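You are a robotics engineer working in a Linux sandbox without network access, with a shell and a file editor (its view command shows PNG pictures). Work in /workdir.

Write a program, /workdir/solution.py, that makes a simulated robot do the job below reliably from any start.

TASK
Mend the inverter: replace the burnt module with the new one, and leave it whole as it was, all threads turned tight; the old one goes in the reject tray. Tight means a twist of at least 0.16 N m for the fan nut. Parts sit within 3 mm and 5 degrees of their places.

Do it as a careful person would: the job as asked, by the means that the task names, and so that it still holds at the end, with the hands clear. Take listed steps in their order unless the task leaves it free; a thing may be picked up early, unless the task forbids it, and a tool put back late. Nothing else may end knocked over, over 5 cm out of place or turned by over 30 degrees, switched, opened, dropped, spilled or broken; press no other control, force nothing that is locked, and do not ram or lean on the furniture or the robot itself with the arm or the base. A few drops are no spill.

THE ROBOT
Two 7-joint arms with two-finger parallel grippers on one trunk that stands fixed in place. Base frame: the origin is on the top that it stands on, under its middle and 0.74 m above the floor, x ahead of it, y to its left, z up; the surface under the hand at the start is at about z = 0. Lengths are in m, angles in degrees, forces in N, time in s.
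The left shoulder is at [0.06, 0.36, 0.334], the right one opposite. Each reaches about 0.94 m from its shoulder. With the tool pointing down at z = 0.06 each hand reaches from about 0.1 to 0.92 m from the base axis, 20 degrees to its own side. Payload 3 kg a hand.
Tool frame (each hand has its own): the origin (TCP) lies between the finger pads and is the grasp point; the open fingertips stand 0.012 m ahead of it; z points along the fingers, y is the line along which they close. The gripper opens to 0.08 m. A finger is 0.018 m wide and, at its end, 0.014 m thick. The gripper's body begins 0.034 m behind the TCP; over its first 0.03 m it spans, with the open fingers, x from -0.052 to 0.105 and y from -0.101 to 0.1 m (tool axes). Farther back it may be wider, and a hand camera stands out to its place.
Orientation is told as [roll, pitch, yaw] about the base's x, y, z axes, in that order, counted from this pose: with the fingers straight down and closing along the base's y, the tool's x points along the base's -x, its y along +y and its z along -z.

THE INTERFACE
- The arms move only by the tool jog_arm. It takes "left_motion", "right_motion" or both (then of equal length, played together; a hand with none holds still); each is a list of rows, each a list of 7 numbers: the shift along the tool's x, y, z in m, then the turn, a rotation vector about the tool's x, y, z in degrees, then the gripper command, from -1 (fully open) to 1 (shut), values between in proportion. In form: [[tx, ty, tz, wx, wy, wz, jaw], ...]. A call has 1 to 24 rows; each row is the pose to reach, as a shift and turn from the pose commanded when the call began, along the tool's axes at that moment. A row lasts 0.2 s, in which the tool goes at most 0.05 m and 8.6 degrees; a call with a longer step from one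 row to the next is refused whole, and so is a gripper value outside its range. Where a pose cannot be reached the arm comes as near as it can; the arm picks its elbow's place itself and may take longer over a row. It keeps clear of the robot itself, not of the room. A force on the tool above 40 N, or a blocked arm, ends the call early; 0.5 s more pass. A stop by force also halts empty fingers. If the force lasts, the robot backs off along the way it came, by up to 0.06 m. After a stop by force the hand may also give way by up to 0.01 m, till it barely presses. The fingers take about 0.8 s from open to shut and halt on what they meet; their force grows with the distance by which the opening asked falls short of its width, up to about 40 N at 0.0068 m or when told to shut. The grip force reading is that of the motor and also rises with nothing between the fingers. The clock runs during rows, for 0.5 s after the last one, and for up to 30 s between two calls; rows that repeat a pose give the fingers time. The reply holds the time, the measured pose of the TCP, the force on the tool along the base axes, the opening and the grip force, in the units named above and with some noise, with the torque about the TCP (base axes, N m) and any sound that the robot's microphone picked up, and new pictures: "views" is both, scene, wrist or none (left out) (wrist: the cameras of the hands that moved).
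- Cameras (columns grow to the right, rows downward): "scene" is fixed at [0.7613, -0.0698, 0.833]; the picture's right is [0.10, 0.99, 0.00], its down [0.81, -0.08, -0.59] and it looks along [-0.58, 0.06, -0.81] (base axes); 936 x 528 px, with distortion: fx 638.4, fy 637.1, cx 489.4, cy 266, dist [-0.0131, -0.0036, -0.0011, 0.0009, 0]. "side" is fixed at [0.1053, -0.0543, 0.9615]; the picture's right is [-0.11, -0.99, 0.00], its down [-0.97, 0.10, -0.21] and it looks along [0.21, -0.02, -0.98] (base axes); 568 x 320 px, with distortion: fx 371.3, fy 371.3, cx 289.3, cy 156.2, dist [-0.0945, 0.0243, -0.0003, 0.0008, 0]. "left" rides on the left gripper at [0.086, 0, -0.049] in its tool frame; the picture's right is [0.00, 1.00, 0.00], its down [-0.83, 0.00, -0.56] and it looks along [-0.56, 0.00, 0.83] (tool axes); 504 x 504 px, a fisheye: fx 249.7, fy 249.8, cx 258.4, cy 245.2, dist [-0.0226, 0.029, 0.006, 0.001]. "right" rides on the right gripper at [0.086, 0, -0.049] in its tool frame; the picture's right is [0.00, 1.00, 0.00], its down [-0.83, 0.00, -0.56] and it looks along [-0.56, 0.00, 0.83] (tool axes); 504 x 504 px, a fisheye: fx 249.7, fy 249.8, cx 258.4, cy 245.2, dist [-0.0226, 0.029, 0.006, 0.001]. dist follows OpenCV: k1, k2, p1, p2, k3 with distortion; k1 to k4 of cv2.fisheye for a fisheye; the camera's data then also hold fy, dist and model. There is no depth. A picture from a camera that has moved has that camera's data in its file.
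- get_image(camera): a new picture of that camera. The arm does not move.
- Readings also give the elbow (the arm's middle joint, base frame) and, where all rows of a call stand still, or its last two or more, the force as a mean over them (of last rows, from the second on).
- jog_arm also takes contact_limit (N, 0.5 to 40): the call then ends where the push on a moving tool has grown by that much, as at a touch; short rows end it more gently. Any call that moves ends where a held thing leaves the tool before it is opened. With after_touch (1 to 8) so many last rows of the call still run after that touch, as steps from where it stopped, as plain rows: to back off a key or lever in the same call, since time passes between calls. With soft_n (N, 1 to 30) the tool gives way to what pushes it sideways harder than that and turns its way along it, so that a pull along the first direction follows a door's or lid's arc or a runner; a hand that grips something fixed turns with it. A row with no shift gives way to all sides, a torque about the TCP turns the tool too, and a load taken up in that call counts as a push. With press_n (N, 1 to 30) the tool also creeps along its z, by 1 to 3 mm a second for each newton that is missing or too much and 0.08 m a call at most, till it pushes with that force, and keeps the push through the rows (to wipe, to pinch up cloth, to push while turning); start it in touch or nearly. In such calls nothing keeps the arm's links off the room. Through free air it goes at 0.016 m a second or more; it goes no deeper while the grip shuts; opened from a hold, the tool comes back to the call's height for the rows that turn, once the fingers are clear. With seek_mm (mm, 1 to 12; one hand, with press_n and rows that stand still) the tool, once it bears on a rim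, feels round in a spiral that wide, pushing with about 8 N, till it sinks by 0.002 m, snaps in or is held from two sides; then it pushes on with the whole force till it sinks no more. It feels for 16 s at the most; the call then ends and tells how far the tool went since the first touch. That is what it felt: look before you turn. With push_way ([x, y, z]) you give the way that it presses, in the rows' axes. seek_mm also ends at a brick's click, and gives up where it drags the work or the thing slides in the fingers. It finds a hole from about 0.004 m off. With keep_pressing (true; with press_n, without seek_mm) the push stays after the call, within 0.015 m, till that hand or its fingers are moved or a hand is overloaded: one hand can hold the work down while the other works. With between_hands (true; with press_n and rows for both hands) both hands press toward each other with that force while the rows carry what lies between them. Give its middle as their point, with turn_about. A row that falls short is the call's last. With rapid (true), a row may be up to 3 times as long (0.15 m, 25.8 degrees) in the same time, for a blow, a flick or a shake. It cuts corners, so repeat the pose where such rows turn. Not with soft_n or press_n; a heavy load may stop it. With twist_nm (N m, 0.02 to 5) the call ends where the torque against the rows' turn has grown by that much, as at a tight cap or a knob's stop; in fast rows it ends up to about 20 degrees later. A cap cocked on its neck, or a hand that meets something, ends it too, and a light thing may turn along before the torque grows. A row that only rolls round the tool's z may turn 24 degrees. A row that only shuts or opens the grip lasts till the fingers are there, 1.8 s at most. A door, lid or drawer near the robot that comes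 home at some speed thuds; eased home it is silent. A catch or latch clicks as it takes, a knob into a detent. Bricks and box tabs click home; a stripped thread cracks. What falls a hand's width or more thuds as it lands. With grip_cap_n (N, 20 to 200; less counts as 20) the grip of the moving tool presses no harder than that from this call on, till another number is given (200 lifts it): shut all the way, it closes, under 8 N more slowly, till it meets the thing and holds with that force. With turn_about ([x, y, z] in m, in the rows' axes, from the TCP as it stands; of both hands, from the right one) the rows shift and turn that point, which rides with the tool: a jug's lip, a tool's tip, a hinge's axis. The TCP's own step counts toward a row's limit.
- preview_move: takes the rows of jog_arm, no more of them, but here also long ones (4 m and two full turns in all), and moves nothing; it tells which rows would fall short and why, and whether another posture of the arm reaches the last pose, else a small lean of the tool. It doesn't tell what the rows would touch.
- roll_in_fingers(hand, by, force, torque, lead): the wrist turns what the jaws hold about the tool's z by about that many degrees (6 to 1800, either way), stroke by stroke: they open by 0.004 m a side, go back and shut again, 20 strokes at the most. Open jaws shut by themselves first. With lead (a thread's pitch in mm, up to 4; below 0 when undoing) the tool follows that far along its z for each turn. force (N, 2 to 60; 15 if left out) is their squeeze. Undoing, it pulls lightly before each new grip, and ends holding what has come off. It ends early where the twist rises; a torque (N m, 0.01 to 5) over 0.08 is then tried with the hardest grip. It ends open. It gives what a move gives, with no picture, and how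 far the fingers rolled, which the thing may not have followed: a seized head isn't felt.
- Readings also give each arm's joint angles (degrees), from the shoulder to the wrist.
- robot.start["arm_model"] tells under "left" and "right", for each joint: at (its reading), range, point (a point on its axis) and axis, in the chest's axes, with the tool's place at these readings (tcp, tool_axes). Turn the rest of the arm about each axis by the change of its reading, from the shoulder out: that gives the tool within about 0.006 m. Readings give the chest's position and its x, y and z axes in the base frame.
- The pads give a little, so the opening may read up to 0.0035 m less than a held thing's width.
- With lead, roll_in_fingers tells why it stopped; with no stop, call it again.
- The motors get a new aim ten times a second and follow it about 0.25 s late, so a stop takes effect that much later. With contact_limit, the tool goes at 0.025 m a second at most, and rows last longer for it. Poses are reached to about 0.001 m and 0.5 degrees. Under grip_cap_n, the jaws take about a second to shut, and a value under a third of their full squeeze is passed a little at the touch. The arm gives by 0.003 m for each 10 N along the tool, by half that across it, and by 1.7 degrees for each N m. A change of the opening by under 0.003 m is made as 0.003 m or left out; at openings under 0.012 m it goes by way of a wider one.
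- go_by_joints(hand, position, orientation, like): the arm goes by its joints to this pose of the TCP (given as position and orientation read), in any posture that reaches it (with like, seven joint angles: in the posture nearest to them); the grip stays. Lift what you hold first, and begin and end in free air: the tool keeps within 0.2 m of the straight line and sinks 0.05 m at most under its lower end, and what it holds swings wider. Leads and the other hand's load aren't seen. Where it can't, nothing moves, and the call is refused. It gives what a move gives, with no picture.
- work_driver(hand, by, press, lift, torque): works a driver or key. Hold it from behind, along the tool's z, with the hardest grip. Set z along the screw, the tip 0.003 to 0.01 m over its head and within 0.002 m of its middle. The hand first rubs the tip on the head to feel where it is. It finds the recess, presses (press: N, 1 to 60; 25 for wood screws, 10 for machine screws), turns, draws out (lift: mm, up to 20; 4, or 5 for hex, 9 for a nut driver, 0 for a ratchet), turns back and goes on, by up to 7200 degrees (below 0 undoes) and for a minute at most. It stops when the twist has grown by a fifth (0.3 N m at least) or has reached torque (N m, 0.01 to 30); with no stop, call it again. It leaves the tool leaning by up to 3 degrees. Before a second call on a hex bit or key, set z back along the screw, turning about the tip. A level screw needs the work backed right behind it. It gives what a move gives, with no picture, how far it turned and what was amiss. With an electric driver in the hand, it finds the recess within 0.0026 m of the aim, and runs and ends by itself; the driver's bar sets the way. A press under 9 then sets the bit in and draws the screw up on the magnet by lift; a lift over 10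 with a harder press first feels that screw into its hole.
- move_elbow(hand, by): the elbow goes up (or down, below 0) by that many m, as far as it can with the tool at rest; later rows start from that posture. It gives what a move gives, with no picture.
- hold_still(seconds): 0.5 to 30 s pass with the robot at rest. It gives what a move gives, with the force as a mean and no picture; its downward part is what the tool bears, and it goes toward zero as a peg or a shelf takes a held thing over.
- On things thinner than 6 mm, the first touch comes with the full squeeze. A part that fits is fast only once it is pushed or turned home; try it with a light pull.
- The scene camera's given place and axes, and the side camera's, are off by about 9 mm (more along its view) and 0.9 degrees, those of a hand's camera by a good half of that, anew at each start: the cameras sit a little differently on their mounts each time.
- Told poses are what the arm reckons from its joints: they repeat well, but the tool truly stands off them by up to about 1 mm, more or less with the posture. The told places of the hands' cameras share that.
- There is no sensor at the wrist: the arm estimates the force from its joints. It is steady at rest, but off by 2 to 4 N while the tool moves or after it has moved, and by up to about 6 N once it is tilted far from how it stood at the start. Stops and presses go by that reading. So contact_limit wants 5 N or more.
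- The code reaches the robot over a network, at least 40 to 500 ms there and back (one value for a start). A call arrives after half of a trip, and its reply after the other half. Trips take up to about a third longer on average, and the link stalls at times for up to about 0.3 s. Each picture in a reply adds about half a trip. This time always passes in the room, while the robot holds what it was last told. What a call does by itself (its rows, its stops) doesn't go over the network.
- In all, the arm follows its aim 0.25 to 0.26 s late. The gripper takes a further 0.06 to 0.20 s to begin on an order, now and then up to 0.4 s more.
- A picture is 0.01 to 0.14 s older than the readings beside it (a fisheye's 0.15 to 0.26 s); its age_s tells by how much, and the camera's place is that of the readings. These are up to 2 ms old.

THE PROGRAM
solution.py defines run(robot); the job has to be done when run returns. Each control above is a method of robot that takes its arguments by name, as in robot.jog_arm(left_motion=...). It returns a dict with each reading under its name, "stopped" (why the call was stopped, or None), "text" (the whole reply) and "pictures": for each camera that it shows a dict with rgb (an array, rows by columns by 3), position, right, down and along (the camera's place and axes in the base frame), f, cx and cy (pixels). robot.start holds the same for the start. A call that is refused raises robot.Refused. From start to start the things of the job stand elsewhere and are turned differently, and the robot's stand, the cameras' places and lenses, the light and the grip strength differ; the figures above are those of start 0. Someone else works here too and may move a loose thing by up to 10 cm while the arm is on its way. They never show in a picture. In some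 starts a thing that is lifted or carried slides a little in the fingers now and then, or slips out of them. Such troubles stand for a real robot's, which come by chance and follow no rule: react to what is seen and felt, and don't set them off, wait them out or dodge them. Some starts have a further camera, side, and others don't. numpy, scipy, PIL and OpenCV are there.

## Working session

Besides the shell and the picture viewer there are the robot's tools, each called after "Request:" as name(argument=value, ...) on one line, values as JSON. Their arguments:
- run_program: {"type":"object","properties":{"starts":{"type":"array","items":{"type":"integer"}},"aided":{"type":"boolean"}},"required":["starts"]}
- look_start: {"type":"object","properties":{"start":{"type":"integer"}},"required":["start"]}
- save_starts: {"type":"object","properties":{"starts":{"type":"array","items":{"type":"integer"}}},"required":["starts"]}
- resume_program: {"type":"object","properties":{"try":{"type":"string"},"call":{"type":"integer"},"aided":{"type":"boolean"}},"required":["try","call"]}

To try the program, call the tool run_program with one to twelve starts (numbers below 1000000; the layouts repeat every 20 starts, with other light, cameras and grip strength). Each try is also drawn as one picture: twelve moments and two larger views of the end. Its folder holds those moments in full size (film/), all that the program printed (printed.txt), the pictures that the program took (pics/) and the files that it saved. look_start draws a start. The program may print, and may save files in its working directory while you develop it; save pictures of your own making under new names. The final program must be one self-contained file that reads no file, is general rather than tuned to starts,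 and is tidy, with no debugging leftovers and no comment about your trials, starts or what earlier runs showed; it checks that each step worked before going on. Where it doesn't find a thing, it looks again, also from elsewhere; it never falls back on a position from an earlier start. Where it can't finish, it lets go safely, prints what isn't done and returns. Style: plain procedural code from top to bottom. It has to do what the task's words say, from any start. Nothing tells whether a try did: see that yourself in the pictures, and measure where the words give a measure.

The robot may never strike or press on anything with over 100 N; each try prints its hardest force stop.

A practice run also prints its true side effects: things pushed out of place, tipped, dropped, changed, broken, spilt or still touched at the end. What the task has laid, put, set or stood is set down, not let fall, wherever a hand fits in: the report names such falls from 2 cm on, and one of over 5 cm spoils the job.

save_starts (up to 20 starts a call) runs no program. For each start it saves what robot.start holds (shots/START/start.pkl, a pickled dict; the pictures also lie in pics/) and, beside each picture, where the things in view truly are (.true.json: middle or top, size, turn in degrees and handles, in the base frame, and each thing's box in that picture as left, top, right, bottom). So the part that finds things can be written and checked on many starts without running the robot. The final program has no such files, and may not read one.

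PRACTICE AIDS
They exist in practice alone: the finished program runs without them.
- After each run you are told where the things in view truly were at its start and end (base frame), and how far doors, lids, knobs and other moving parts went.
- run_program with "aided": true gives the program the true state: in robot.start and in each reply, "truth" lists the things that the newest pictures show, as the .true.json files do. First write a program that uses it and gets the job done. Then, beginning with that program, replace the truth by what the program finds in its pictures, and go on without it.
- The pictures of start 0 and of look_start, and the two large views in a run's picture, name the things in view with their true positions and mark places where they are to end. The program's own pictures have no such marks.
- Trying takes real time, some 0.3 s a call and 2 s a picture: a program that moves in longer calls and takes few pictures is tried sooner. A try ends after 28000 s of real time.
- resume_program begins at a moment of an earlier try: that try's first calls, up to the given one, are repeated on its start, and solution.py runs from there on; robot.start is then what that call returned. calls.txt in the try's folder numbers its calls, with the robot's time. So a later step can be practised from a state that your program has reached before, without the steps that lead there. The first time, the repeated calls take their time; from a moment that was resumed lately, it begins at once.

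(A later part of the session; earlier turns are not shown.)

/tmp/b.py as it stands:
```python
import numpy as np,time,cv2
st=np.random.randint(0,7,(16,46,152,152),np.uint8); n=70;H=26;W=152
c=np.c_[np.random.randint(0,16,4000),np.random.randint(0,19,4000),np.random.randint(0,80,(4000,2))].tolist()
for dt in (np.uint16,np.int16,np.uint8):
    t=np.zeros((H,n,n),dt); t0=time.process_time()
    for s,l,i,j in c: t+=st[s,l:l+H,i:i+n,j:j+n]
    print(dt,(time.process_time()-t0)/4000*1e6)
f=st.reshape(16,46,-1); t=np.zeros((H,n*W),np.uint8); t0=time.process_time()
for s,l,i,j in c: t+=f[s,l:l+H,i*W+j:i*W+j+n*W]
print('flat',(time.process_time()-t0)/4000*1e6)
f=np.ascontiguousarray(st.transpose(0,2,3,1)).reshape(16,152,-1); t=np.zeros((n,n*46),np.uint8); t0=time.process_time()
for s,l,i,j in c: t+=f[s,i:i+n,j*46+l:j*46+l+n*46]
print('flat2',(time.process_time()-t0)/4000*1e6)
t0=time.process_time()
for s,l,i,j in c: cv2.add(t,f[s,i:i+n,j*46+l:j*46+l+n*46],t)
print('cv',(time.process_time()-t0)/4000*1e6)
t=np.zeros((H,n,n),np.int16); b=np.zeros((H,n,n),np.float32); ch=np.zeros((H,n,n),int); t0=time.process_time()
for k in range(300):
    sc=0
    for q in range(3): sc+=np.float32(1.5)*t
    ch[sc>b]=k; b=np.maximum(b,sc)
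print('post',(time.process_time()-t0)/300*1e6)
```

Request:
run_program(starts=[20,21,22,23,24,25,26,27,28,29,30,31], aided=false)

```text
start 20: the program ran to its end; ended at 1103 s after 614 calls; force stops 0; side effects: none; picture: runs/027_start20/film.png
truly, at the start (base frame, m): finned heat sink middle [0.304, 0.045, 0.06], turned -90.0 degrees; fan bracket middle [0.304, 0.045, 0.084], turned -90.0 degrees; new module middle [0.272, -0.096, 0.021], turned -20.0 degrees; fan nut middle [0.304, 0.107, 0.085], turned -90.0 degrees; fan nut middle [0.304, -0.017, 0.085], turned -90.0 degrees; reject tray top [0.287, -0.27, 0.012], turned -90.0 degrees; inverter leaflet middle [0.615, 0.004, 0.133], turned -94.0 degrees; reject tray middle [0.287, -0.27, 0.023], turned -90.0 degrees; inverter chassis middle [0.322, 0.045, 0.047], turned -90.0 degrees; repair kit board middle [0.327, 0.045, 0.006], turned -90.0 degrees
truly, at the end (base frame, m): finned heat sink middle [0.303, 0.045, 0.06], turned -90.0 degrees; fan bracket middle [0.304, 0.044, 0.084], turned -90.0 degrees; new module middle [0.303, 0.045, 0.035], turned 90.0 degrees; fan nut middle [0.303, 0.107, 0.085], turned -171.0 degrees; fan nut middle [0.304, -0.017, 0.085], turned -122.0 degrees; burnt module middle [0.288, -0.273, 0.022], turned -120.0 degrees; reject tray top [0.287, -0.27, 0.012], turned -90.0 degrees; inverter chassis middle [0.321, 0.045, 0.047], turned -90.0 degrees; repair kit board middle [0.327, 0.045, 0.006], turned -90.0 degrees; inverter leaflet middle [0.615, 0.004, 0.133], turned -94.0 degrees; reject tray middle [0.287, -0.27, 0.023], turned -90.0 degrees
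The inverter is mended.
time 1103.4 cpu 199 MB 254

start 21: the program ran to its end; ended at 1571 s after 799 calls; force stops 0; side effects: none; picture: runs/027_start21/film.png
truly, at the start (base frame, m): finned heat sink middle [0.354, -0.055, 0.06], turned -90.0 degrees; fan bracket middle [0.354, -0.055, 0.084], turned -90.0 degrees; new module middle [0.251, -0.041, 0.018], turned 100.0 degrees; fan nut middle [0.354, 0.007, 0.085], turned -90.0 degrees; fan nut middle [0.354, -0.117, 0.085], turned -90.0 degrees; burnt module middle [0.354, -0.055, 0.035], turned -90.0 degrees; reject tray top [0.337, -0.37, 0.012], turned -90.0 degrees; inverter leaflet middle [0.671, -0.05, 0.133], turned -94.0 degrees; reject tray middle [0.337, -0.37, 0.023], turned -90.0 degrees; inverter chassis middle [0.372, -0.055, 0.047], turned -90.0 degrees; repair kit board middle [0.377, -0.055, 0.006], turned -90.0 degrees
truly, at the end (base frame, m): finned heat sink middle [0.354, -0.055, 0.06], turned -90.0 degrees; fan bracket middle [0.354, -0.055, 0.084], turned -90.0 degrees; new module middle [0.353, -0.054, 0.035], turned 90.0 degrees; fan nut middle [0.353, 0.008, 0.085], turned -154.0 degrees; fan nut middle [0.353, -0.116, 0.085], turned -101.0 degrees; burnt module middle [0.338, -0.373, 0.022], turned -120.0 degrees; reject tray top [0.337, -0.37, 0.012], turned -90.0 degrees; inverter chassis middle [0.371, -0.054, 0.047], turned -90.0 degrees; repair kit board middle [0.377, -0.055, 0.006], turned -90.0 degrees; inverter leaflet middle [0.671, -0.05, 0.133], turned -94.0 degrees; reject tray middle [0.337, -0.37, 0.023], turned -90.0 degrees
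Mishap: the new module has slipped out of the fingers
Mishap: the new module has slipped out of the fingers
Mishap: the new module does not stay in its place
Mishap: the fan bracket has slipped out of the fingers
The inverter is mended.
time 1571.2 cpu 641 MB 264

start 22: the program ran to its end; ended at 1806 s after 596 calls; force stops 0; side effects: none; picture: runs/027_start22/film.png
truly, at the start (base frame, m): finned heat sink middle [0.254, 0.045, 0.06], turned -90.0 degrees; fan bracket middle [0.254, 0.045, 0.084], turned -90.0 degrees; new module middle [0.113, -0.096, 0.015], turned 163.0 degrees; fan nut middle [0.254, 0.107, 0.085], turned -90.0 degrees; fan nut middle [0.254, -0.017, 0.085], turned -90.0 degrees; burnt module middle [0.254, 0.045, 0.035], turned -90.0 degrees; reject tray top [0.237, -0.27, 0.012], turned -90.0 degrees; inverter leaflet middle [0.556, -0.028, 0.133], turned -91.0 degrees; circuit board middle [0.875, 0.372, 0.118], turned 179.0 degrees; reject tray middle [0.237, -0.27, 0.023], turned -90.0 degrees
truly, at the end (base frame, m): finned heat sink middle [0.35, 0.21, 0.023], turned -45.0 degrees; fan bracket middle [0.36, -0.149, 0.017], turned -90.0 degrees; new module middle [0.081, 0.001, 0.01], turned 90.0 degrees; fan nut middle [0.25, -0.11, 0.015], turned 122.0 degrees; fan nut middle [0.399, 0.049, 0.015], turned -112.0 degrees; burnt module middle [0.236, -0.273, 0.022], turned -120.0 degrees; reject tray top [0.237, -0.27, 0.012], turned -90.0 degrees; inverter chassis middle [0.272, 0.045, 0.047], turned -90.0 degrees; repair kit board middle [0.277, 0.045, 0.006], turned -90.0 degrees; reject tray middle [0.237, -0.27, 0.023], turned -90.0 degrees; inverter leaflet middle [0.556, -0.028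, 0.133], turned -91.0 degrees
Mishap: there is no free spot for the new module
Mishap while withdrawing: there is no free spot for the new module
Mishap while withdrawing: there is no free spot for the new module
Mishap: there is no free spot for the new module
Mishap while withdrawing: there is no free spot for the new module
Mishap while withdrawing: there is no free spot for the new module
Mishap: there is no free spot for the new module
Mishap while withdrawing: there is no free spot for the new module
Mishap while withdrawing: there is no free spot for the new module
Mishap: there is no free spot for the new module
Mishap while withdrawing: there is no free spot for the new module
Mishap while withdrawing: there is no free spot for the new module
Mishap: there is no free spot for the new module
Mishap while withdrawing: there is no free spot for the new module
Mishap while withdrawing: there is no free spot for the new module
Mishap: there is no free spot for the new module
Mishap while withdrawing: there is no free spot for the new module
Mishap while withdrawing: there is no free spot for the new module
Could not fit the new module; going through the steps once more.
Mishap: there is no free spot for the new module
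Mishap while withdrawing: there is no free spot for the new module
Mishap while withdrawing: there is no free spot for the new module
Mishap: there is no free spot for the new module
Mishap while withdrawing: there is no free spot for the new module
Mishap while withdrawing: there is no free spot for the new module
Mishap: there is no free spot for the new module
Mishap while withdrawing: there is no free spot for the new module
Mishap while withdrawing: there is no free spot for the new module
Mishap: there is no free spot for the new module
Mishap while withdrawing: there is no free spot for the new module
Mishap while withdrawing: there is no free spot for the new module
Mishap: there is no free spot for the new module
Mishap while withdrawing: there is no free spot for the new module
Mishap while withdrawing: there is no free spot for the new module
Mishap: there is no free spot for the new module
Mishap while withdrawing: there is no free spot for the new module
Mishap while withdrawing: there is no free spot for the new module
Not done: fit the new module; fit the heat sink; fit the fan bracket; screw on the left nut; screw on the right nut; tighten the nuts; check the inverter
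time 1805.7 cpu 839 MB 254

start 23: the program ran to its end; ended at 1122 s after 566 calls; force stops 0; side effects: none; picture: runs/027_start23/film.png
truly, at the start (base frame, m): finned heat sink middle [0.304, 0.045, 0.06], turned -90.0 degrees; fan bracket middle [0.304, 0.045, 0.084], turned -90.0 degrees; new module middle [0.192, -0.002, 0.018], turned -178.0 degrees; fan nut middle [0.304, 0.107, 0.085], turned -90.0 degrees; fan nut middle [0.304, -0.017, 0.085], turned -90.0 degrees; burnt module middle [0.304, 0.045, 0.035], turned -90.0 degrees; reject tray top [0.287, -0.27, 0.012], turned -90.0 degrees; inverter leaflet middle [0.623, -0.05, 0.133], turned -91.0 degrees; inverter chassis middle [0.322, 0.045, 0.047], turned -90.0 degrees; reject tray middle [0.287, -0.27, 0.023], turned -90.0 degrees
truly, at the end (base frame, m): finned heat sink middle [0.303, 0.046, 0.06], turned -91.0 degrees; fan bracket middle [0.303, 0.045, 0.084], turned -91.0 degrees; new module middle [0.302, 0.046, 0.035], turned 89.0 degrees; fan nut middle [0.304, 0.108, 0.085], turned -169.0 degrees; fan nut middle [0.301, -0.016, 0.085], turned -94.0 degrees; burnt module middle [0.288, -0.27, 0.022], turned -120.0 degrees; reject tray top [0.287, -0.27, 0.012], turned -90.0 degrees; inverter chassis middle [0.321, 0.046, 0.047], turned -91.0 degrees; repair kit board middle [0.327, 0.045, 0.006], turned -90.0 degrees; inverter leaflet middle [0.623, -0.05, 0.133], turned -91.0 degrees; reject tray middle [0.287, -0.27, 0.023], turned -90.0 degrees
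The inverter is mended.
time 1121.4 cpu 184 MB 254

start 24: the program ran to its end; ended at 1093 s after 587 calls; force stops 0; side effects: none; picture: runs/027_start24/film.png
truly, at the start (base frame, m): finned heat sink middle [0.304, 0.045, 0.06], turned -90.0 degrees; fan bracket middle [0.304, 0.045, 0.084], turned -90.0 degrees; new module middle [0.184, -0.022, 0.018], turned -138.0 degrees; fan nut middle [0.304, 0.107, 0.085], turned -90.0 degrees; fan nut middle [0.304, -0.017, 0.085], turned -90.0 degrees; burnt module middle [0.304, 0.045, 0.035], turned -90.0 degrees; reject tray top [0.287, -0.27, 0.012], turned -90.0 degrees; inverter leaflet middle [0.612, -0.067, 0.133], turned -89.0 degrees; reject tray middle [0.287, -0.27, 0.023], turned -90.0 degrees
truly, at the end (base frame, m): finned heat sink middle [0.303, 0.045, 0.06], turned -90.0 degrees; fan bracket middle [0.303, 0.045, 0.084], turned -90.0 degrees; new module middle [0.303, 0.045, 0.035], turned -90.0 degrees; fan nut middle [0.303, 0.107, 0.085], turned -169.0 degrees; fan nut middle [0.303, -0.017, 0.085], turned -112.0 degrees; burnt module middle [0.287, -0.27, 0.022], turned -120.0 degrees; reject tray top [0.287, -0.27, 0.012], turned -90.0 degrees; inverter chassis middle [0.321, 0.045, 0.047], turned -90.0 degrees; repair kit board middle [0.327, 0.045, 0.006], turned -90.0 degrees; inverter leaflet middle [0.612, -0.067, 0.133], turned -89.0 degrees; reject tray middle [0.287, -0.27, 0.023], turned -90.0 degrees
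The inverter is mended.
time 1092.6 cpu 194 MB 254

start 25: the program ran to its end; ended at 1040 s after 596 calls; force stops 0; side effects: none; picture: runs/027_start25/film.png
truly, at the start (base frame, m): finned heat sink middle [0.354, -0.005, 0.06], turned -90.0 degrees; fan bracket middle [0.354, -0.005, 0.084], turned -90.0 degrees; new module middle [0.237, -0.041, 0.018], turned 45.0 degrees; fan nut middle [0.354, 0.057, 0.085], turned -90.0 degrees; fan nut middle [0.354, -0.067, 0.085], turned -90.0 degrees; burnt module middle [0.354, -0.005, 0.035], turned -90.0 degrees; reject tray top [0.337, -0.32, 0.012], turned -90.0 degrees; inverter leaflet middle [0.674, -0.034, 0.133], turned -88.0 degrees; reject tray middle [0.337, -0.32, 0.023], turned -90.0 degrees; inverter chassis middle [0.372, -0.005, 0.047], turned -90.0 degrees; repair kit board middle [0.377, -0.005, 0.006], turned -90.0 degrees
truly, at the end (base frame, m): finned heat sink middle [0.353, -0.004, 0.06], turned -91.0 degrees; fan bracket middle [0.352, -0.005, 0.084], turned -90.0 degrees; new module middle [0.352, -0.004, 0.035], turned 90.0 degrees; fan nut middle [0.353, 0.058, 0.085], turned -156.0 degrees; fan nut middle [0.352, -0.066, 0.085], turned -93.0 degrees; burnt module middle [0.338, -0.319, 0.022], turned -120.0 degrees; reject tray top [0.337, -0.32, 0.012], turned -90.0 degrees; inverter chassis middle [0.37, -0.004, 0.047], turned -90.0 degrees; repair kit board middle [0.377, -0.005, 0.006], turned -90.0 degrees; inverter leaflet middle [0.674, -0.034, 0.133], turned -88.0 degrees; reject tray middle [0.337, -0.32, 0.023], turned -90.0 degrees
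The inverter is mended.
time 1040.0 cpu 191 MB 254

start 26: the program ran to its end; ended at 8797 s after 2212 calls; force stops 0; side effects: none; picture: runs/027_start26/film.png
truly, at the start (base frame, m): finned heat sink middle [0.254, 0.045, 0.06], turned -90.0 degrees; fan bracket middle [0.254, 0.045, 0.084], turned -90.0 degrees; new module middle [0.149, -0.119, 0.02], turned 126.0 degrees; fan nut middle [0.254, 0.107, 0.085], turned -90.0 degrees; fan nut middle [0.254, -0.017, 0.085], turned -90.0 degrees; burnt module middle [0.254, 0.045, 0.035], turned -90.0 degrees; reject tray top [0.237, -0.27, 0.012], turned -90.0 degrees; inverter leaflet middle [0.562, -0.017, 0.133], turned -94.0 degrees; inverter chassis middle [0.272, 0.045, 0.047], turned -90.0 degrees; repair kit board middle [0.277, 0.045, 0.006], turned -90.0 degrees; circuit board middle [0.875, 0.372, 0.118], turned 179.0 degrees
truly, at the end (base frame, m): finned heat sink middle [0.351, -0.109, 0.023], turned -135.0 degrees; fan bracket middle [0.351, 0.211, 0.017], turned -45.0 degrees; new module middle [0.149, -0.119, 0.02], turned 126.0 degrees; fan nut middle [0.4, 0.04, 0.015], turned -112.0 degrees; fan nut middle [0.297, -0.094, 0.015], turned -127.0 degrees; burnt module middle [0.254, 0.044, 0.036], turned -89.0 degrees; reject tray top [0.237, -0.27, 0.012], turned -90.0 degrees; inverter chassis middle [0.272, 0.044, 0.047], turned -90.0 degrees; repair kit board middle [0.277, 0.045, 0.006], turned -90.0 degrees; inverter leaflet middle [0.562, -0.017, 0.133], turned -94.0 degrees
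Mishap: the right nut has slipped out of the fingers
Mishap: stopped in row 5 (left hand): the held thing left the tool; the commanded pose is now the measured one
Mishap while withdrawing: the burnt module has slipped out of the fingers
Mishap: the burnt module does not stay in its place
Mishap: the burnt module does not stay in its place
Mishap: the burnt module is nowhere to be seen
Could not put the burnt module in the reject tray; going through the steps once more.
Mishap: the burnt module does not stay in its place
Mishap: there is no room to take the burnt module
Mishap: the burnt module does not stay in its place
Mishap: there is no room to take the burnt module
Mishap: the burnt module is nowhere to be seen
Not done: put the burnt module in the reject tray; fit the new module; fit the heat sink; fit the fan bracket; screw on the left nut; screw on the right nut; tighten the nuts; check the inverter
time 8796.6 cpu 7676 MB 254

start 27: the program ran to its end; ended at 4067 s after 1282 calls; force stops 0; side effects: none; picture: runs/027_start27/film.png
truly, at the start (base frame, m): finned heat sink middle [0.354, -0.005, 0.06], turned -90.0 degrees; fan bracket middle [0.354, -0.005, 0.084], turned -90.0 degrees; new module middle [0.212, -0.17, 0.015], turned 11.0 degrees; fan nut middle [0.354, 0.057, 0.085], turned -90.0 degrees; fan nut middle [0.354, -0.067, 0.085], turned -90.0 degrees; burnt module middle [0.354, -0.005, 0.035], turned -90.0 degrees; reject tray top [0.337, -0.32, 0.012], turned -90.0 degrees; inverter leaflet middle [0.667, 0.051, 0.133], turned -89.0 degrees; reject tray middle [0.337, -0.32, 0.023], turned -90.0 degrees; inverter chassis middle [0.372, -0.005, 0.047], turned -90.0 degrees; repair kit board middle [0.377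, -0.005, 0.006], turned -90.0 degrees
truly, at the end (base frame, m): finned heat sink middle [0.35, 0.19, 0.023], turned -90.0 degrees; fan bracket middle [0.451, -0.169, 0.017], turned -135.0 degrees; new module middle [0.361, 0.039, 0.047], turned -70.0 degrees; fan nut middle [0.26, -0.009, 0.015], turned -67.0 degrees; fan nut middle [0.261, 0.06, 0.015], turned -58.0 degrees; burnt module middle [0.337, -0.321, 0.022], turned -120.0 degrees; reject tray top [0.337, -0.32, 0.012], turned -90.0 degrees; inverter chassis middle [0.371, -0.005, 0.047], turned -90.0 degrees; repair kit board middle [0.377, -0.005, 0.006], turned -90.0 degrees; inverter leaflet middle [0.667, 0.051, 0.133], turned -89.0 degrees
Mishap: the new module has slipped out of the fingers
Mishap: the new module has shifted in the fingers
Mishap while withdrawing: the new module has slipped out of the fingers
Mishap: the new module does not stay in its place
Mishap: the new module does not stay in its place
Mishap: the new module does not stay in its place
Mishap: the new module does not stay in its place
Could not fit the new module; going through the steps once more.
Mishap: the new module does not stay in its place
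Mishap: the new module does not stay in its place
Mishap: the new module does not stay in its place
Mishap: the new module does not stay in its place
Mishap: the new module does not stay in its place
Mishap: the new module does not stay in its place
Not done: clear the chassis; put the burnt module in the reject tray; fit the new module; fit the heat sink; fit the fan bracket; screw on the left nut; screw on the right nut; tighten the nuts; check the inverter
time 4067.4 cpu 3482 MB 254

start 28: the program ran to its end; ended at 1232 s after 606 calls; force stops 1, the hardest at 40 N; side effects: none; picture: runs/027_start28/film.png
truly, at the start (base frame, m): finned heat sink middle [0.254, 0.045, 0.06], turned -90.0 degrees; fan bracket middle [0.254, 0.045, 0.084], turned -90.0 degrees; new module middle [0.154, -0.058, 0.018], turned 178.0 degrees; fan nut middle [0.254, 0.107, 0.085], turned -90.0 degrees; fan nut middle [0.254, -0.017, 0.085], turned -90.0 degrees; burnt module middle [0.254, 0.045, 0.035], turned -90.0 degrees; reject tray top [0.237, -0.27, 0.012], turned -90.0 degrees; inverter leaflet middle [0.554, 0.031, 0.133], turned -94.0 degrees; reject tray middle [0.237, -0.27, 0.023], turned -90.0 degrees; circuit board middle [0.875, 0.372, 0.118], turned 179.0 degrees
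truly, at the end (base frame, m): finned heat sink middle [0.254, 0.046, 0.06], turned -90.0 degrees; fan bracket middle [0.254, 0.046, 0.084], turned -90.0 degrees; new module middle [0.254, 0.047, 0.035], turned -90.0 degrees; fan nut middle [0.253, 0.109, 0.085], turned -167.0 degrees; fan nut middle [0.254, -0.015, 0.085], turned -139.0 degrees; burnt module middle [0.238, -0.272, 0.022], turned -120.0 degrees; reject tray top [0.237, -0.27, 0.012], turned -90.0 degrees; inverter chassis middle [0.272, 0.047, 0.047], turned -90.0 degrees; repair kit board middle [0.277, 0.045, 0.006], turned -90.0 degrees; inverter leaflet middle [0.554, 0.031, 0.133], turned -94.0 degrees; reject tray middle [0.237, -0.27, 0.023], turned -90.0 degrees
Mishap: stopped in row 1 (left hand): the force on the tool passed its limit at 40 N (the readings are from after the stop); the commanded pose is now the measured one
The inverter is mended.
time 1231.6 cpu 214 MB 254

start 29: the program ran to its end; ended at 1099 s after 606 calls; force stops 0; side effects: none; picture: runs/027_start29/film.png
truly, at the start (base frame, m): finned heat sink middle [0.304, 0.045, 0.06], turned -90.0 degrees; fan bracket middle [0.304, 0.045, 0.084], turned -90.0 degrees; new module middle [0.265, -0.099, 0.022], turned 141.0 degrees; fan nut middle [0.304, 0.107, 0.085], turned -90.0 degrees; fan nut middle [0.304, -0.017, 0.085], turned -90.0 degrees; burnt module middle [0.304, 0.045, 0.035], turned -90.0 degrees; reject tray top [0.287, -0.27, 0.012], turned -90.0 degrees; inverter leaflet middle [0.614, 0.023, 0.133], turned -90.0 degrees; reject tray middle [0.287, -0.27, 0.023], turned -90.0 degrees; inverter chassis middle [0.322, 0.045, 0.047], turned -90.0 degrees; repair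 kit board middle [0.327, 0.045, 0.006], turned -90.0 degrees; circuit board middle [0.925, 0.372, 0.118], turned 179.0 degrees
truly, at the end (base frame, m): finned heat sink middle [0.305, 0.046, 0.06], turned -90.0 degrees; fan bracket middle [0.304, 0.045, 0.084], turned -90.0 degrees; new module middle [0.304, 0.045, 0.035], turned -90.0 degrees; fan nut middle [0.304, 0.107, 0.085], turned 171.0 degrees; fan nut middle [0.304, -0.017, 0.085], turned -96.0 degrees; burnt module middle [0.288, -0.272, 0.022], turned -120.0 degrees; reject tray top [0.287, -0.27, 0.012], turned -90.0 degrees; inverter chassis middle [0.322, 0.045, 0.047], turned -90.0 degrees; repair kit board middle [0.327, 0.045, 0.006], turned -90.0 degrees; inverter leaflet middle [0.614, 0.023, 0.133], turned -90.0 degrees; reject tray middle [0.287, -0.27, 0.023], turned -90.0 degrees
The inverter is mended.
time 1098.9 cpu 202 MB 254

start 30: the program ran to its end; ended at 1176 s after 598 calls; force stops 0; side effects: none; picture: runs/027_start30/film.png
truly, at the start (base frame, m): finned heat sink middle [0.254, 0.045, 0.06], turned -90.0 degrees; fan bracket middle [0.254, 0.045, 0.084], turned -90.0 degrees; new module middle [0.136, 0.02, 0.018], turned -119.0 degrees; fan nut middle [0.254, 0.107, 0.085], turned -90.0 degrees; fan nut middle [0.254, -0.017, 0.085], turned -90.0 degrees; burnt module middle [0.254, 0.045, 0.035], turned -90.0 degrees; reject tray top [0.237, -0.27, 0.012], turned -90.0 degrees; inverter leaflet middle [0.562, 0.02, 0.133], turned -84.0 degrees; inverter chassis middle [0.272, 0.045, 0.047], turned -90.0 degrees; repair kit board middle [0.277, 0.045, 0.006], turned -90.0 degrees
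truly, at the end (base frame, m): finned heat sink middle [0.253, 0.046, 0.06], turned -90.0 degrees; fan bracket middle [0.254, 0.045, 0.084], turned -91.0 degrees; new module middle [0.253, 0.046, 0.035], turned -90.0 degrees; fan nut middle [0.254, 0.108, 0.085], turned -125.0 degrees; fan nut middle [0.253, -0.016, 0.085], turned -69.0 degrees; burnt module middle [0.238, -0.272, 0.022], turned -121.0 degrees; reject tray top [0.237, -0.27, 0.012], turned -90.0 degrees; inverter chassis middle [0.271, 0.046, 0.047], turned -90.0 degrees; repair kit board middle [0.277, 0.045, 0.006], turned -90.0 degrees; inverter leaflet middle [0.562, 0.02, 0.133], turned -84.0 degrees; reject tray middle [0.237, -0.27, 0.023], turned -90.0 degrees
Mishap: stopped in row 3 (left hand): the held thing left the tool; the commanded pose is now the measured one
Mishap while withdrawing: the fan bracket has slipped out of the fingers
The inverter is mended.
time 1176.1 cpu 321 MB 262

start 31: the program ran to its end; ended at 1081 s after 616 calls; force stops 0; side effects: none; picture: runs/027_start31/film.png
truly, at the start (base frame, m): finned heat sink middle [0.304, 0.045, 0.06], turned -90.0 degrees; fan bracket middle [0.304, 0.045, 0.084], turned -90.0 degrees; new module middle [0.268, -0.118, 0.022], turned -108.0 degrees; fan nut middle [0.304, 0.107, 0.085], turned -90.0 degrees; fan nut middle [0.304, -0.017, 0.085], turned -90.0 degrees; burnt module middle [0.304, 0.045, 0.035], turned -90.0 degrees; reject tray top [0.287, -0.27, 0.012], turned -90.0 degrees; inverter leaflet middle [0.597, 0.013, 0.133], turned -88.0 degrees; inverter chassis middle [0.322, 0.045, 0.047], turned -90.0 degrees; reject tray middle [0.287, -0.27, 0.023], turned -90.0 degrees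; repair kit board middle [0.327, 0.045, 0.006], turned -90.0 degrees
truly, at the end (base frame, m): finned heat sink middle [0.304, 0.045, 0.06], turned -91.0 degrees; fan bracket middle [0.304, 0.046, 0.084], turned -90.0 degrees; new module middle [0.303, 0.046, 0.035], turned -90.0 degrees; fan nut middle [0.304, 0.108, 0.085], turned -143.0 degrees; fan nut middle [0.303, -0.016, 0.085], turned -107.0 degrees; burnt module middle [0.288, -0.272, 0.022], turned -120.0 degrees; reject tray top [0.287, -0.27, 0.012], turned -90.0 degrees; inverter chassis middle [0.321, 0.046, 0.047], turned -90.0 degrees; repair kit board middle [0.327, 0.045, 0.006], turned -90.0 degrees; inverter leaflet middle [0.597, 0.013, 0.133], turned -88.0 degrees; reject tray middle [0.287, -0.27, 0.023], turned -90.0 degrees
The inverter is mended.
time 1080.7 cpu 203 MB 254
```

```bash
cd /workdir
python3 /tmp/b.py; grep -n "!!\|examine\|found" runs/027_start22/log.txt | head -12 | cut -c1-200;  n=$(grep -n "!!" runs/027_start22/log.txt | head -1 | cut -d: -f1); sed -n "$((n-26)),$((n+4))p" runs/027_start22/log.txt | cut -c1-220
```

```text
<class 'numpy.uint16'> 314.52923675
<class 'numpy.int16'> 359.51698224999996
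<class 'numpy.uint8'> 283.1503890000001
flat 122.90529849999987
flat2 103.55318949999992
cv 154.43285175
post 1106.8716766666676
330:!! free_spot there is no free spot for the new module
331:!! lay_aside there is no free spot for the new module
332:!! pick_up_true there is no free spot for the new module
333:!! fit_part there is no free spot for the new module
339:!! free_spot there is no free spot for the new module
340:!! lay_aside there is no free spot for the new module
341:!! withdraw there is no free spot for the new module
347:!! free_spot there is no free spot for the new module
348:!! lay_aside there is no free spot for the new module
349:!! withdraw there is no free spot for the new module
360:>> examine ['new module', '[0.0852, -0.002]']
370:<< examine [84.6, -1.8, 10.7] y1.5 t1.6 | 138.0 41.6s
  grasp [99.4, -5.5, 25.0] lean 48 roll -4 wrist 132 rel 45 stance 0
200 t477 jog n24 [148.0, -16.6, 145.7] [-4.8, 41.1, -26.8] F[1.6, -0.5, 2.1] T0.12 w66.3 0.1 [66,9,-1,139,31,68,19] 
201 t479 jog n5 [121.0, -1.5, 139.5] [-6.3, 47.5, -0.1] F[1.8, -1.4, 2.3] T0.0 w66.3 0.0 [64,3,-1,151,54,60,23] 
  shot 28
  see new module 0.016 True [1.0, 0.66, 0.63] [85.4, -1.0, 12.8] y1.2 t4.3  0.2s
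>> choose_grasp ['new module']
  preview ['every row is in reach']
<< choose_grasp [10.6, 0.2, 12.2] y0.0 t131.2 | [10.6, 0.2, 12.2] y0.0 t131.2 0.2s
  grasp [95.9, -1.4, 25.2] lean 48 roll 4 wrist 132 rel 49 stance 1
204 t482 jog n3 [117.9, -2.4, 139.9] [6.4, 47.7, 5.9] F[2.8, -1.4, 2.0] T-0.02 w66.3 0.1 [64,6,-1,147,46,65,32] 
  shot 29
  see new module 0.016 True [1.0, 1.0, 0.64] [85.7, -1.7, 10.4] y1.3 t2.0  0.2s
206 t488 jog n21 [118.4, -1.0, 42.5] [0.2, 48.9, 1.4] F[2.4, -2.0, 2.9] T0.06 w66.3 0.0 [65,22,0,143,56,56,16] 
  shot 30
  see new module 0.016 True [1.0, 1.0, 0.6] [85.5, -1.4, 10.3] y1.4 t0.5  0.2s
208 t490 jog n2 [119.1, -0.4, 42.6] [0.2, 48.9, 1.4] F[2.0, -2.2, 2.8] T0.02 w66.3 0.0 [65,22,-1,143,56,56,16] 
209 t491 jog n2 [119.1, -0.5, 42.6] [0.2, 48.9, 1.4] F[2.0, -2.2, 2.8] T0.01 w66.3 0.0 [65,22,0,143,56,56,16] 
210 t492 jog n2 [117.6, -0.0, 41.6] [-0.5, 48.7, 1.4] F[2.1, -1.4, 2.6] T-0.03 w66.3 0.0 [65,22,0,144,57,55,15] 
211 t494 jog n4 [111.7, -0.3, 35.9] [0.2, 48.9, 1.4] F[1.6, -1.8, 2.9] T0.11 w66.3 0.1 [66,23,0,144,58,55,15] 
212 t497 jog n12 [96.3, -0.9, 22.6] [0.2, 48.9, 1.4] F[1.3, -2.5, 3.6] T-0.08 w66.3 0.2 [66,25,2,144,60,53,14] 
213 t499 jog n1 [96.4, -0.9, 22.6] [0.1, 48.9, 1.3] F[1.3, -2.5, 3.7] T-0.08 w49.3 42.4 [66,25,2,144,60,53,14] 
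214 t501 jog n6 [96.3, -1.1, 34.5] [0.1, 48.9, 1.4] F[0.8, -2.1, 0.0] T-0.07 w49.3 43.1 [66,23,2,144,60,54,15] 
215 t503 jog n7 [95.8, -1.2, 139.5] [0.2, 48.9, 1.4] F[1.5, -1.2, 1.8] T-0.01 w49.3 42.2 [65,4,1,150,52,62,28] 
>> lay_aside []
>> free_spot ['new module']
  preview ['left hand would fall short: row 5, 6, 7 (row 5: the arm is stretched; short by 0.063 m and 14.0 degrees; no clear posture reaches the last pose from here)']
!! free_spot there is no free spot for the new module
!! lay_aside there is no free spot for the new module
!! pick_up_true there is no free spot for the new module
!! fit_part there is no free spot for the new module
>> withdraw []
```

```bash
cd /workdir; n=$(grep -n "left the tool" runs/027_start26/log.txt | tail -1 | cut -d: -f1); grep -n "!!" runs/027_start26/log.txt | head -8 | cut -c1-150; n=$(grep -n "!! reject" runs/027_start26/log.txt | head -1 | cut -d: -f1); sed -n "$((n-16)),$((n+110))p" runs/027_start26/log.txt | grep -v "preview \['every" | cut -c1-190
```

```text
171:!! lay_aside the right nut has slipped out of the fingers
172:!! take_off the right nut has slipped out of the fingers
280:!! pick_up_true stopped in row 5 (left hand): the held thing left the tool; the commanded pose is now the measured one
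281:!! reject stopped in row 5 (left hand): the held thing left the tool; the commanded pose is now the measured one
284:!! withdraw the burnt module has slipped out of the fingers
927:!! pick_up_true the burnt module does not stay in its place
928:!! reject the burnt module does not stay in its place
1197:!! pick_up_true the burnt module does not stay in its place
>> pick_up_true ['burnt module']
177 t432 jog n7 [253.9, 43.9, 139.8] [-0.2, -0.3, -90.0] F[2.8, 1.0, 0.4] T-0.11 w51.7 0.0 [37,-8,23,162,8,25,-37] 
  shot 23
  see chassis 0.016 True [0.87, 0.87, 0.87] [253.2, 44.2, 0.3] y-0.1 t0.1  1.9s
179 t438 jog n14 [253.4, 44.4, 79.4] [0.1, 0.1, -90.1] F[0.6, 1.4, 2.6] T-0.04 w51.7 0.1 [36,6,21,161,-10,14,-25] 
  shot 24
  see chassis 0.016 True [0.9, 0.89, 0.89] [253.3, 43.8, 0.8] y0.0 t0.2  1.3s
181 t441 jog n2 [253.5, 43.5, 79.5] [0.1, 0.1, -90.1] F[0.8, 2.3, 2.3] T-0.02 w51.7 0.1 [36,6,21,161,-10,14,-25] 
182 t442 jog n2 [253.5, 43.5, 79.5] [0.1, 0.1, -90.1] F[0.8, 2.5, 1.8] T-0.03 w51.7 0.0 [36,6,21,161,-10,14,-25] 
183 t443 jog n2 [252.1, 44.8, 80.4] [0.1, 0.1, -89.7] F[1.3, 1.2, 1.1] T-0.15 w51.7 0.0 [36,6,21,161,-9,14,-24] 
184 t444 jog n4 [254.0, 43.6, 69.8] [-0.2, -0.2, -90.1] F[2.4, 1.5, 1.6] T-0.07 w51.7 0.0 [36,8,19,160,-12,12,-23] 
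185 t448 jog n12 [253.2, 43.4, 49.6] [-0.3, -0.3, -90.1] F[1.7, 0.7, 3.2] T-0.07 w51.7 0.1 [40,13,14,159,-18,9,-18] 
186 t450 jog n1 [253.1, 43.3, 49.6] [0.2, 0.1, -90.0] F[1.6, 0.6, 2.7] T-0.09 w35.2 39.9 [42,13,12,159,-20,9,-17] 
187 t452 jog n6 [253.3, 43.8, 61.8] [0.2, 0.1, -90.0] F[1.9, 0.4, -1.5] T-0.19 w35.2 39.9 [39,10,16,160,-16,11,-20] ['heard: pop']
188 t453 jog n5 [252.8, 44.0, 139.7] [-0.2, -0.1, -90.1] F[1.7, -0.3, -0.8] T-0.22 w25.3 0.1 [36,-8,24,162,8,26,-37] ['stopped in row 5 (left hand): the held thing left the tool; the command
!! pick_up_true stopped in row 5 (left hand): the held thing left the tool; the commanded pose is now the measured one
!! reject stopped in row 5 (left hand): the held thing left the tool; the commanded pose is now the measured one
>> withdraw []
189 t454 jog n2 [252.9, 44.0, 139.6] [-0.2, 0.0, -90.1] F[1.5, -0.4, -0.8] T-0.22 w0.0 29.1 [36,-8,24,162,8,26,-37] 
!! withdraw the burnt module has slipped out of the fingers
>> withdraw []
190 t456 jog n1 [252.8, 44.0, 139.6] [-0.2, 0.0, -90.1] F[1.6, -0.1, -0.8] T-0.22 w14.0 0.1 [36,-8,24,162,8,26,-37] 
>> reject ['burnt module']
  shot 25
>> search ['burnt module']
>> examine ['burnt module', '[0.2529, 0.044]']
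193 t460 jog n16 [253.3, 43.8, 160.1] [-0.2, 0.0, 16.5] F[1.9, 2.2, 0.3] T-0.17 w14.0 0.1 [24,-13,37,161,16,30,64] 
  shot 26
196 t466 jog n18 [252.5, 44.2, 160.0] [-0.2, 0.2, -103.8] F[3.1, 1.2, -0.1] T-0.12 w14.0 0.1 [41,-12,20,161,8,30,-51] 
  shot 27
199 t470 jog n17 [252.7, 44.3, 159.7] [0.1, 0.3, 136.4] F[0.3, 1.5, 1.9] T0.0 w14.0 0.1 [56,-11,3,162,1,29,-166] 
  shot 28
<< examine [215.4, -25.4, 13.7] y-118.1 t174.7 | 26.3333 44.0s
>> examine ['burnt module', '[0.2154, -0.0254, 0.0137]']
202 t503 jog n4 [215.1, -25.5, 160.2] [-0.1, -0.1, 127.2] F[2.4, 2.2, 0.8] T-0.1 w14.0 0.0 [60,-4,8,153,1,31,-166] 
  shot 29
205 t508 jog n17 [215.7, -25.5, 159.9] [0.1, 0.2, -113.2] F[1.6, 2.4, 0.2] T-0.12 w14.0 0.1 [53,-4,16,153,2,31,-46] 
  shot 30
208 t513 jog n18 [216.0, -25.3, 159.7] [-0.3, 0.2, 7.0] F[1.3, 0.1, 0.2] T-0.16 w14.0 0.1 [45,-4,23,153,4,30,72] 
  shot 31
<< examine [253.5, 44.2, 36.3] y0.4 t2.0 | 70.0 42.9s
<< search True 86.9s
  found [253.5, 44.2, 36.3] y0.4 t2.0 
>> pick_up_true ['burnt module']
>> choose_grasp ['burnt module']
<< choose_grasp [0.0, 0.0, 14.0] y0.0 t180.0 | [0.0, 0.0, 14.0] y0.0 t180.0 0.2s
  grasp [253.3, 43.8, 50.3] lean 2 roll 1 wrist 14 rel -0 stance 0
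211 t547 jog n14 [252.8, 44.4, 140.4] [-0.2, 0.4, -89.7] F[1.5, 0.9, 1.5] T-0.15 w52.0 0.2 [48,-7,11,161,3,26,-33] 
  shot 32
  see burnt module 0.016 False [0.42, 0.41, 0.38, 0.34]   0.2s
  see burnt module 0.14 False [0.42, 0.38, 0.34, 0.3]   0.6s
>> search ['burnt module']
>> examine ['burnt module', '[0.2535, 0.0442]']
214 t552 jog n16 [253.6, 43.9, 160.3] [-0.1, 0.0, 16.7] F[2.8, 1.8, -0.6] T0.0 w52.0 0.1 [40,-12,21,161,8,30,69] 
  shot 33
217 t557 jog n18 [253.3, 44.5, 160.2] [0.2, 0.0, -103.6] F[-0.2, 1.1, 2.1] T-0.11 w52.0 0.0 [53,-11,6,162,2,30,-46] 
  shot 34
220 t562 jog n17 [253.3, 44.4, 159.7] [-0.1, 0.0, 136.5] F[1.8, 0.7, 0.2] T-0.25 w52.0 0.2 [70,-11,-12,161,-5,30,-162] 
  shot 35
<< examine [215.3, -25.2, 15.0] y-129.3 t172.6 | 25.0 41.9s
>> examine ['burnt module', '[0.2153, -0.0252, 0.015]']
223 t594 jog n4 [216.0, -25.6, 160.4] [0.1, 0.2, 127.2] F[2.2, 2.7, 0.8] T-0.07 w52.0 0.1 [75,-4,-8,153,-1,30,-164] 
  shot 36
226 t599 jog n17 [214.9, -24.7, 159.7] [-0.2, 0.0, -113.1] F[1.3, 2.7, 0.5] T-0.06 w52.0 0.0 [67,-4,1,153,0,31,-46] 
  shot 37
229 t604 jog n18 [215.6, -25.1, 160.0] [0.0, -0.1, 6.8] F[1.2, 1.9, 1.7] T-0.21 w52.0 0.0 [58,-4,10,153,1,31,74] 
  shot 38
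<< examine [253.3, 44.3, 36.7] y-0.1 t2.0 | 54.0 37.8s
<< search True 79.7s
  found [253.3, 44.3, 36.7] y-0.1 t2.0 
>> choose_grasp ['burnt module']
<< choose_grasp [0.0, 0.0, 14.0] y0.0 t180.0 | [0.0, 0.0, 14.0] y0.0 t180.0 0.3s
  grasp [253.1, 43.9, 50.7] lean 2 roll 1 wrist 14 rel -0 stance 0
232 t638 jog n14 [253.1, 44.5, 140.1] [-0.1, -0.1, -89.9] F[1.3, 0.7, 1.8] T-0.17 w52.0 0.1 [66,-7,-8,162,-2,26,-30] 
  shot 39
  see burnt module 0.016 False [0.53, 0.53, 0.53, 0.52]   0.4s
  see burnt module 0.14 False [0.53, 0.53, 0.52, 0.52]   0.7s
>> search ['burnt module']
>> examine ['burnt module', '[0.2533, 0.0443]']
235 t644 jog n16 [253.0, 44.2, 159.9] [0.1, -0.2, 16.2] F[2.1, 1.8, 0.0] T-0.14 w52.0 0.1 [55,-11,4,161,1,30,74] 
  shot 40
238 t649 jog n17 [253.7, 43.8, 160.2] [-0.1, 0.0, -103.4] F[2.5, 2.8, 0.3] T-0.12 w52.0 0.2 [70,-11,-13,161,-5,30,-42] 
  shot 41
241 t654 jog n18 [253.6, 44.2, 160.1] [0.0, 0.0, 136.3] F[1.6, 0.2, 1.3] T-0.06 w52.0 0.1 [86,-12,-30,161,-12,30,-157] 
  shot 42
<< examine [214.7, -25.7, 14.2] y-111.4 t174.8 | 26.3333 39.8s
>> examine ['burnt module', '[0.2147, -0.0257, 0.0142]']
244 t686 jog n4 [214.3, -25.9, 159.8] [0.1, 0.1, 127.0] F[2.3, 2.5, 1.6] T-0.04 w52.0 0.1 [93,-4,-26,153,-4,31,-162] 
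  shot 43
247 t691 jog n17 [214.9, -25.7, 159.9] [-0.1, -0.1, -113.0] F[1.8, 1.6, 0.9] T-0.13 w52.0 0.1 [82,-4,-15,153,-2,31,-44] 
  shot 44
250 t696 jog n17 [215.0, -25.8, 160.3] [0.0, 0.0, 6.7] F[0.8, 1.0, -0.1] T-0.26 w52.0 0.0 [73,-4,-5,153,-1,31,75] 
  shot 45
<< examine [253.0, 43.9, 36.9] y-0.2 t1.8 | 46.0 40.2s
<< search True 80.0s
  found [253.0, 43.9, 36.9] y-0.2 t1.8 
>> choose_grasp ['burnt module']
<< choose_grasp [0.0, 0.0, 14.0] y0.0 t180.0 | [0.0, 0.0, 14.0] y0.0 t180.0 0.6s
  grasp [252.7, 43.6, 50.9] lean 1 roll 1 wrist 13 rel -0 stance 0
253 t730 jog n14 [252.8, 44.2, 140.4] [0.0, -0.1, -90.3] F[1.1, 0.7, 0.3] T-0.01 w52.0 0.2 [72,-8,-14,162,-4,26,-29] 
  shot 46
  see burnt module 0.016 False [0.45, 0.42, 0.41, 0.39]   0.8s
  see burnt module 0.14 False [0.45, 0.42, 0.41, 0.38]   1.3s
>> search ['burnt module']
>> examine ['burnt module', '[0.253, 0.0439]']
```

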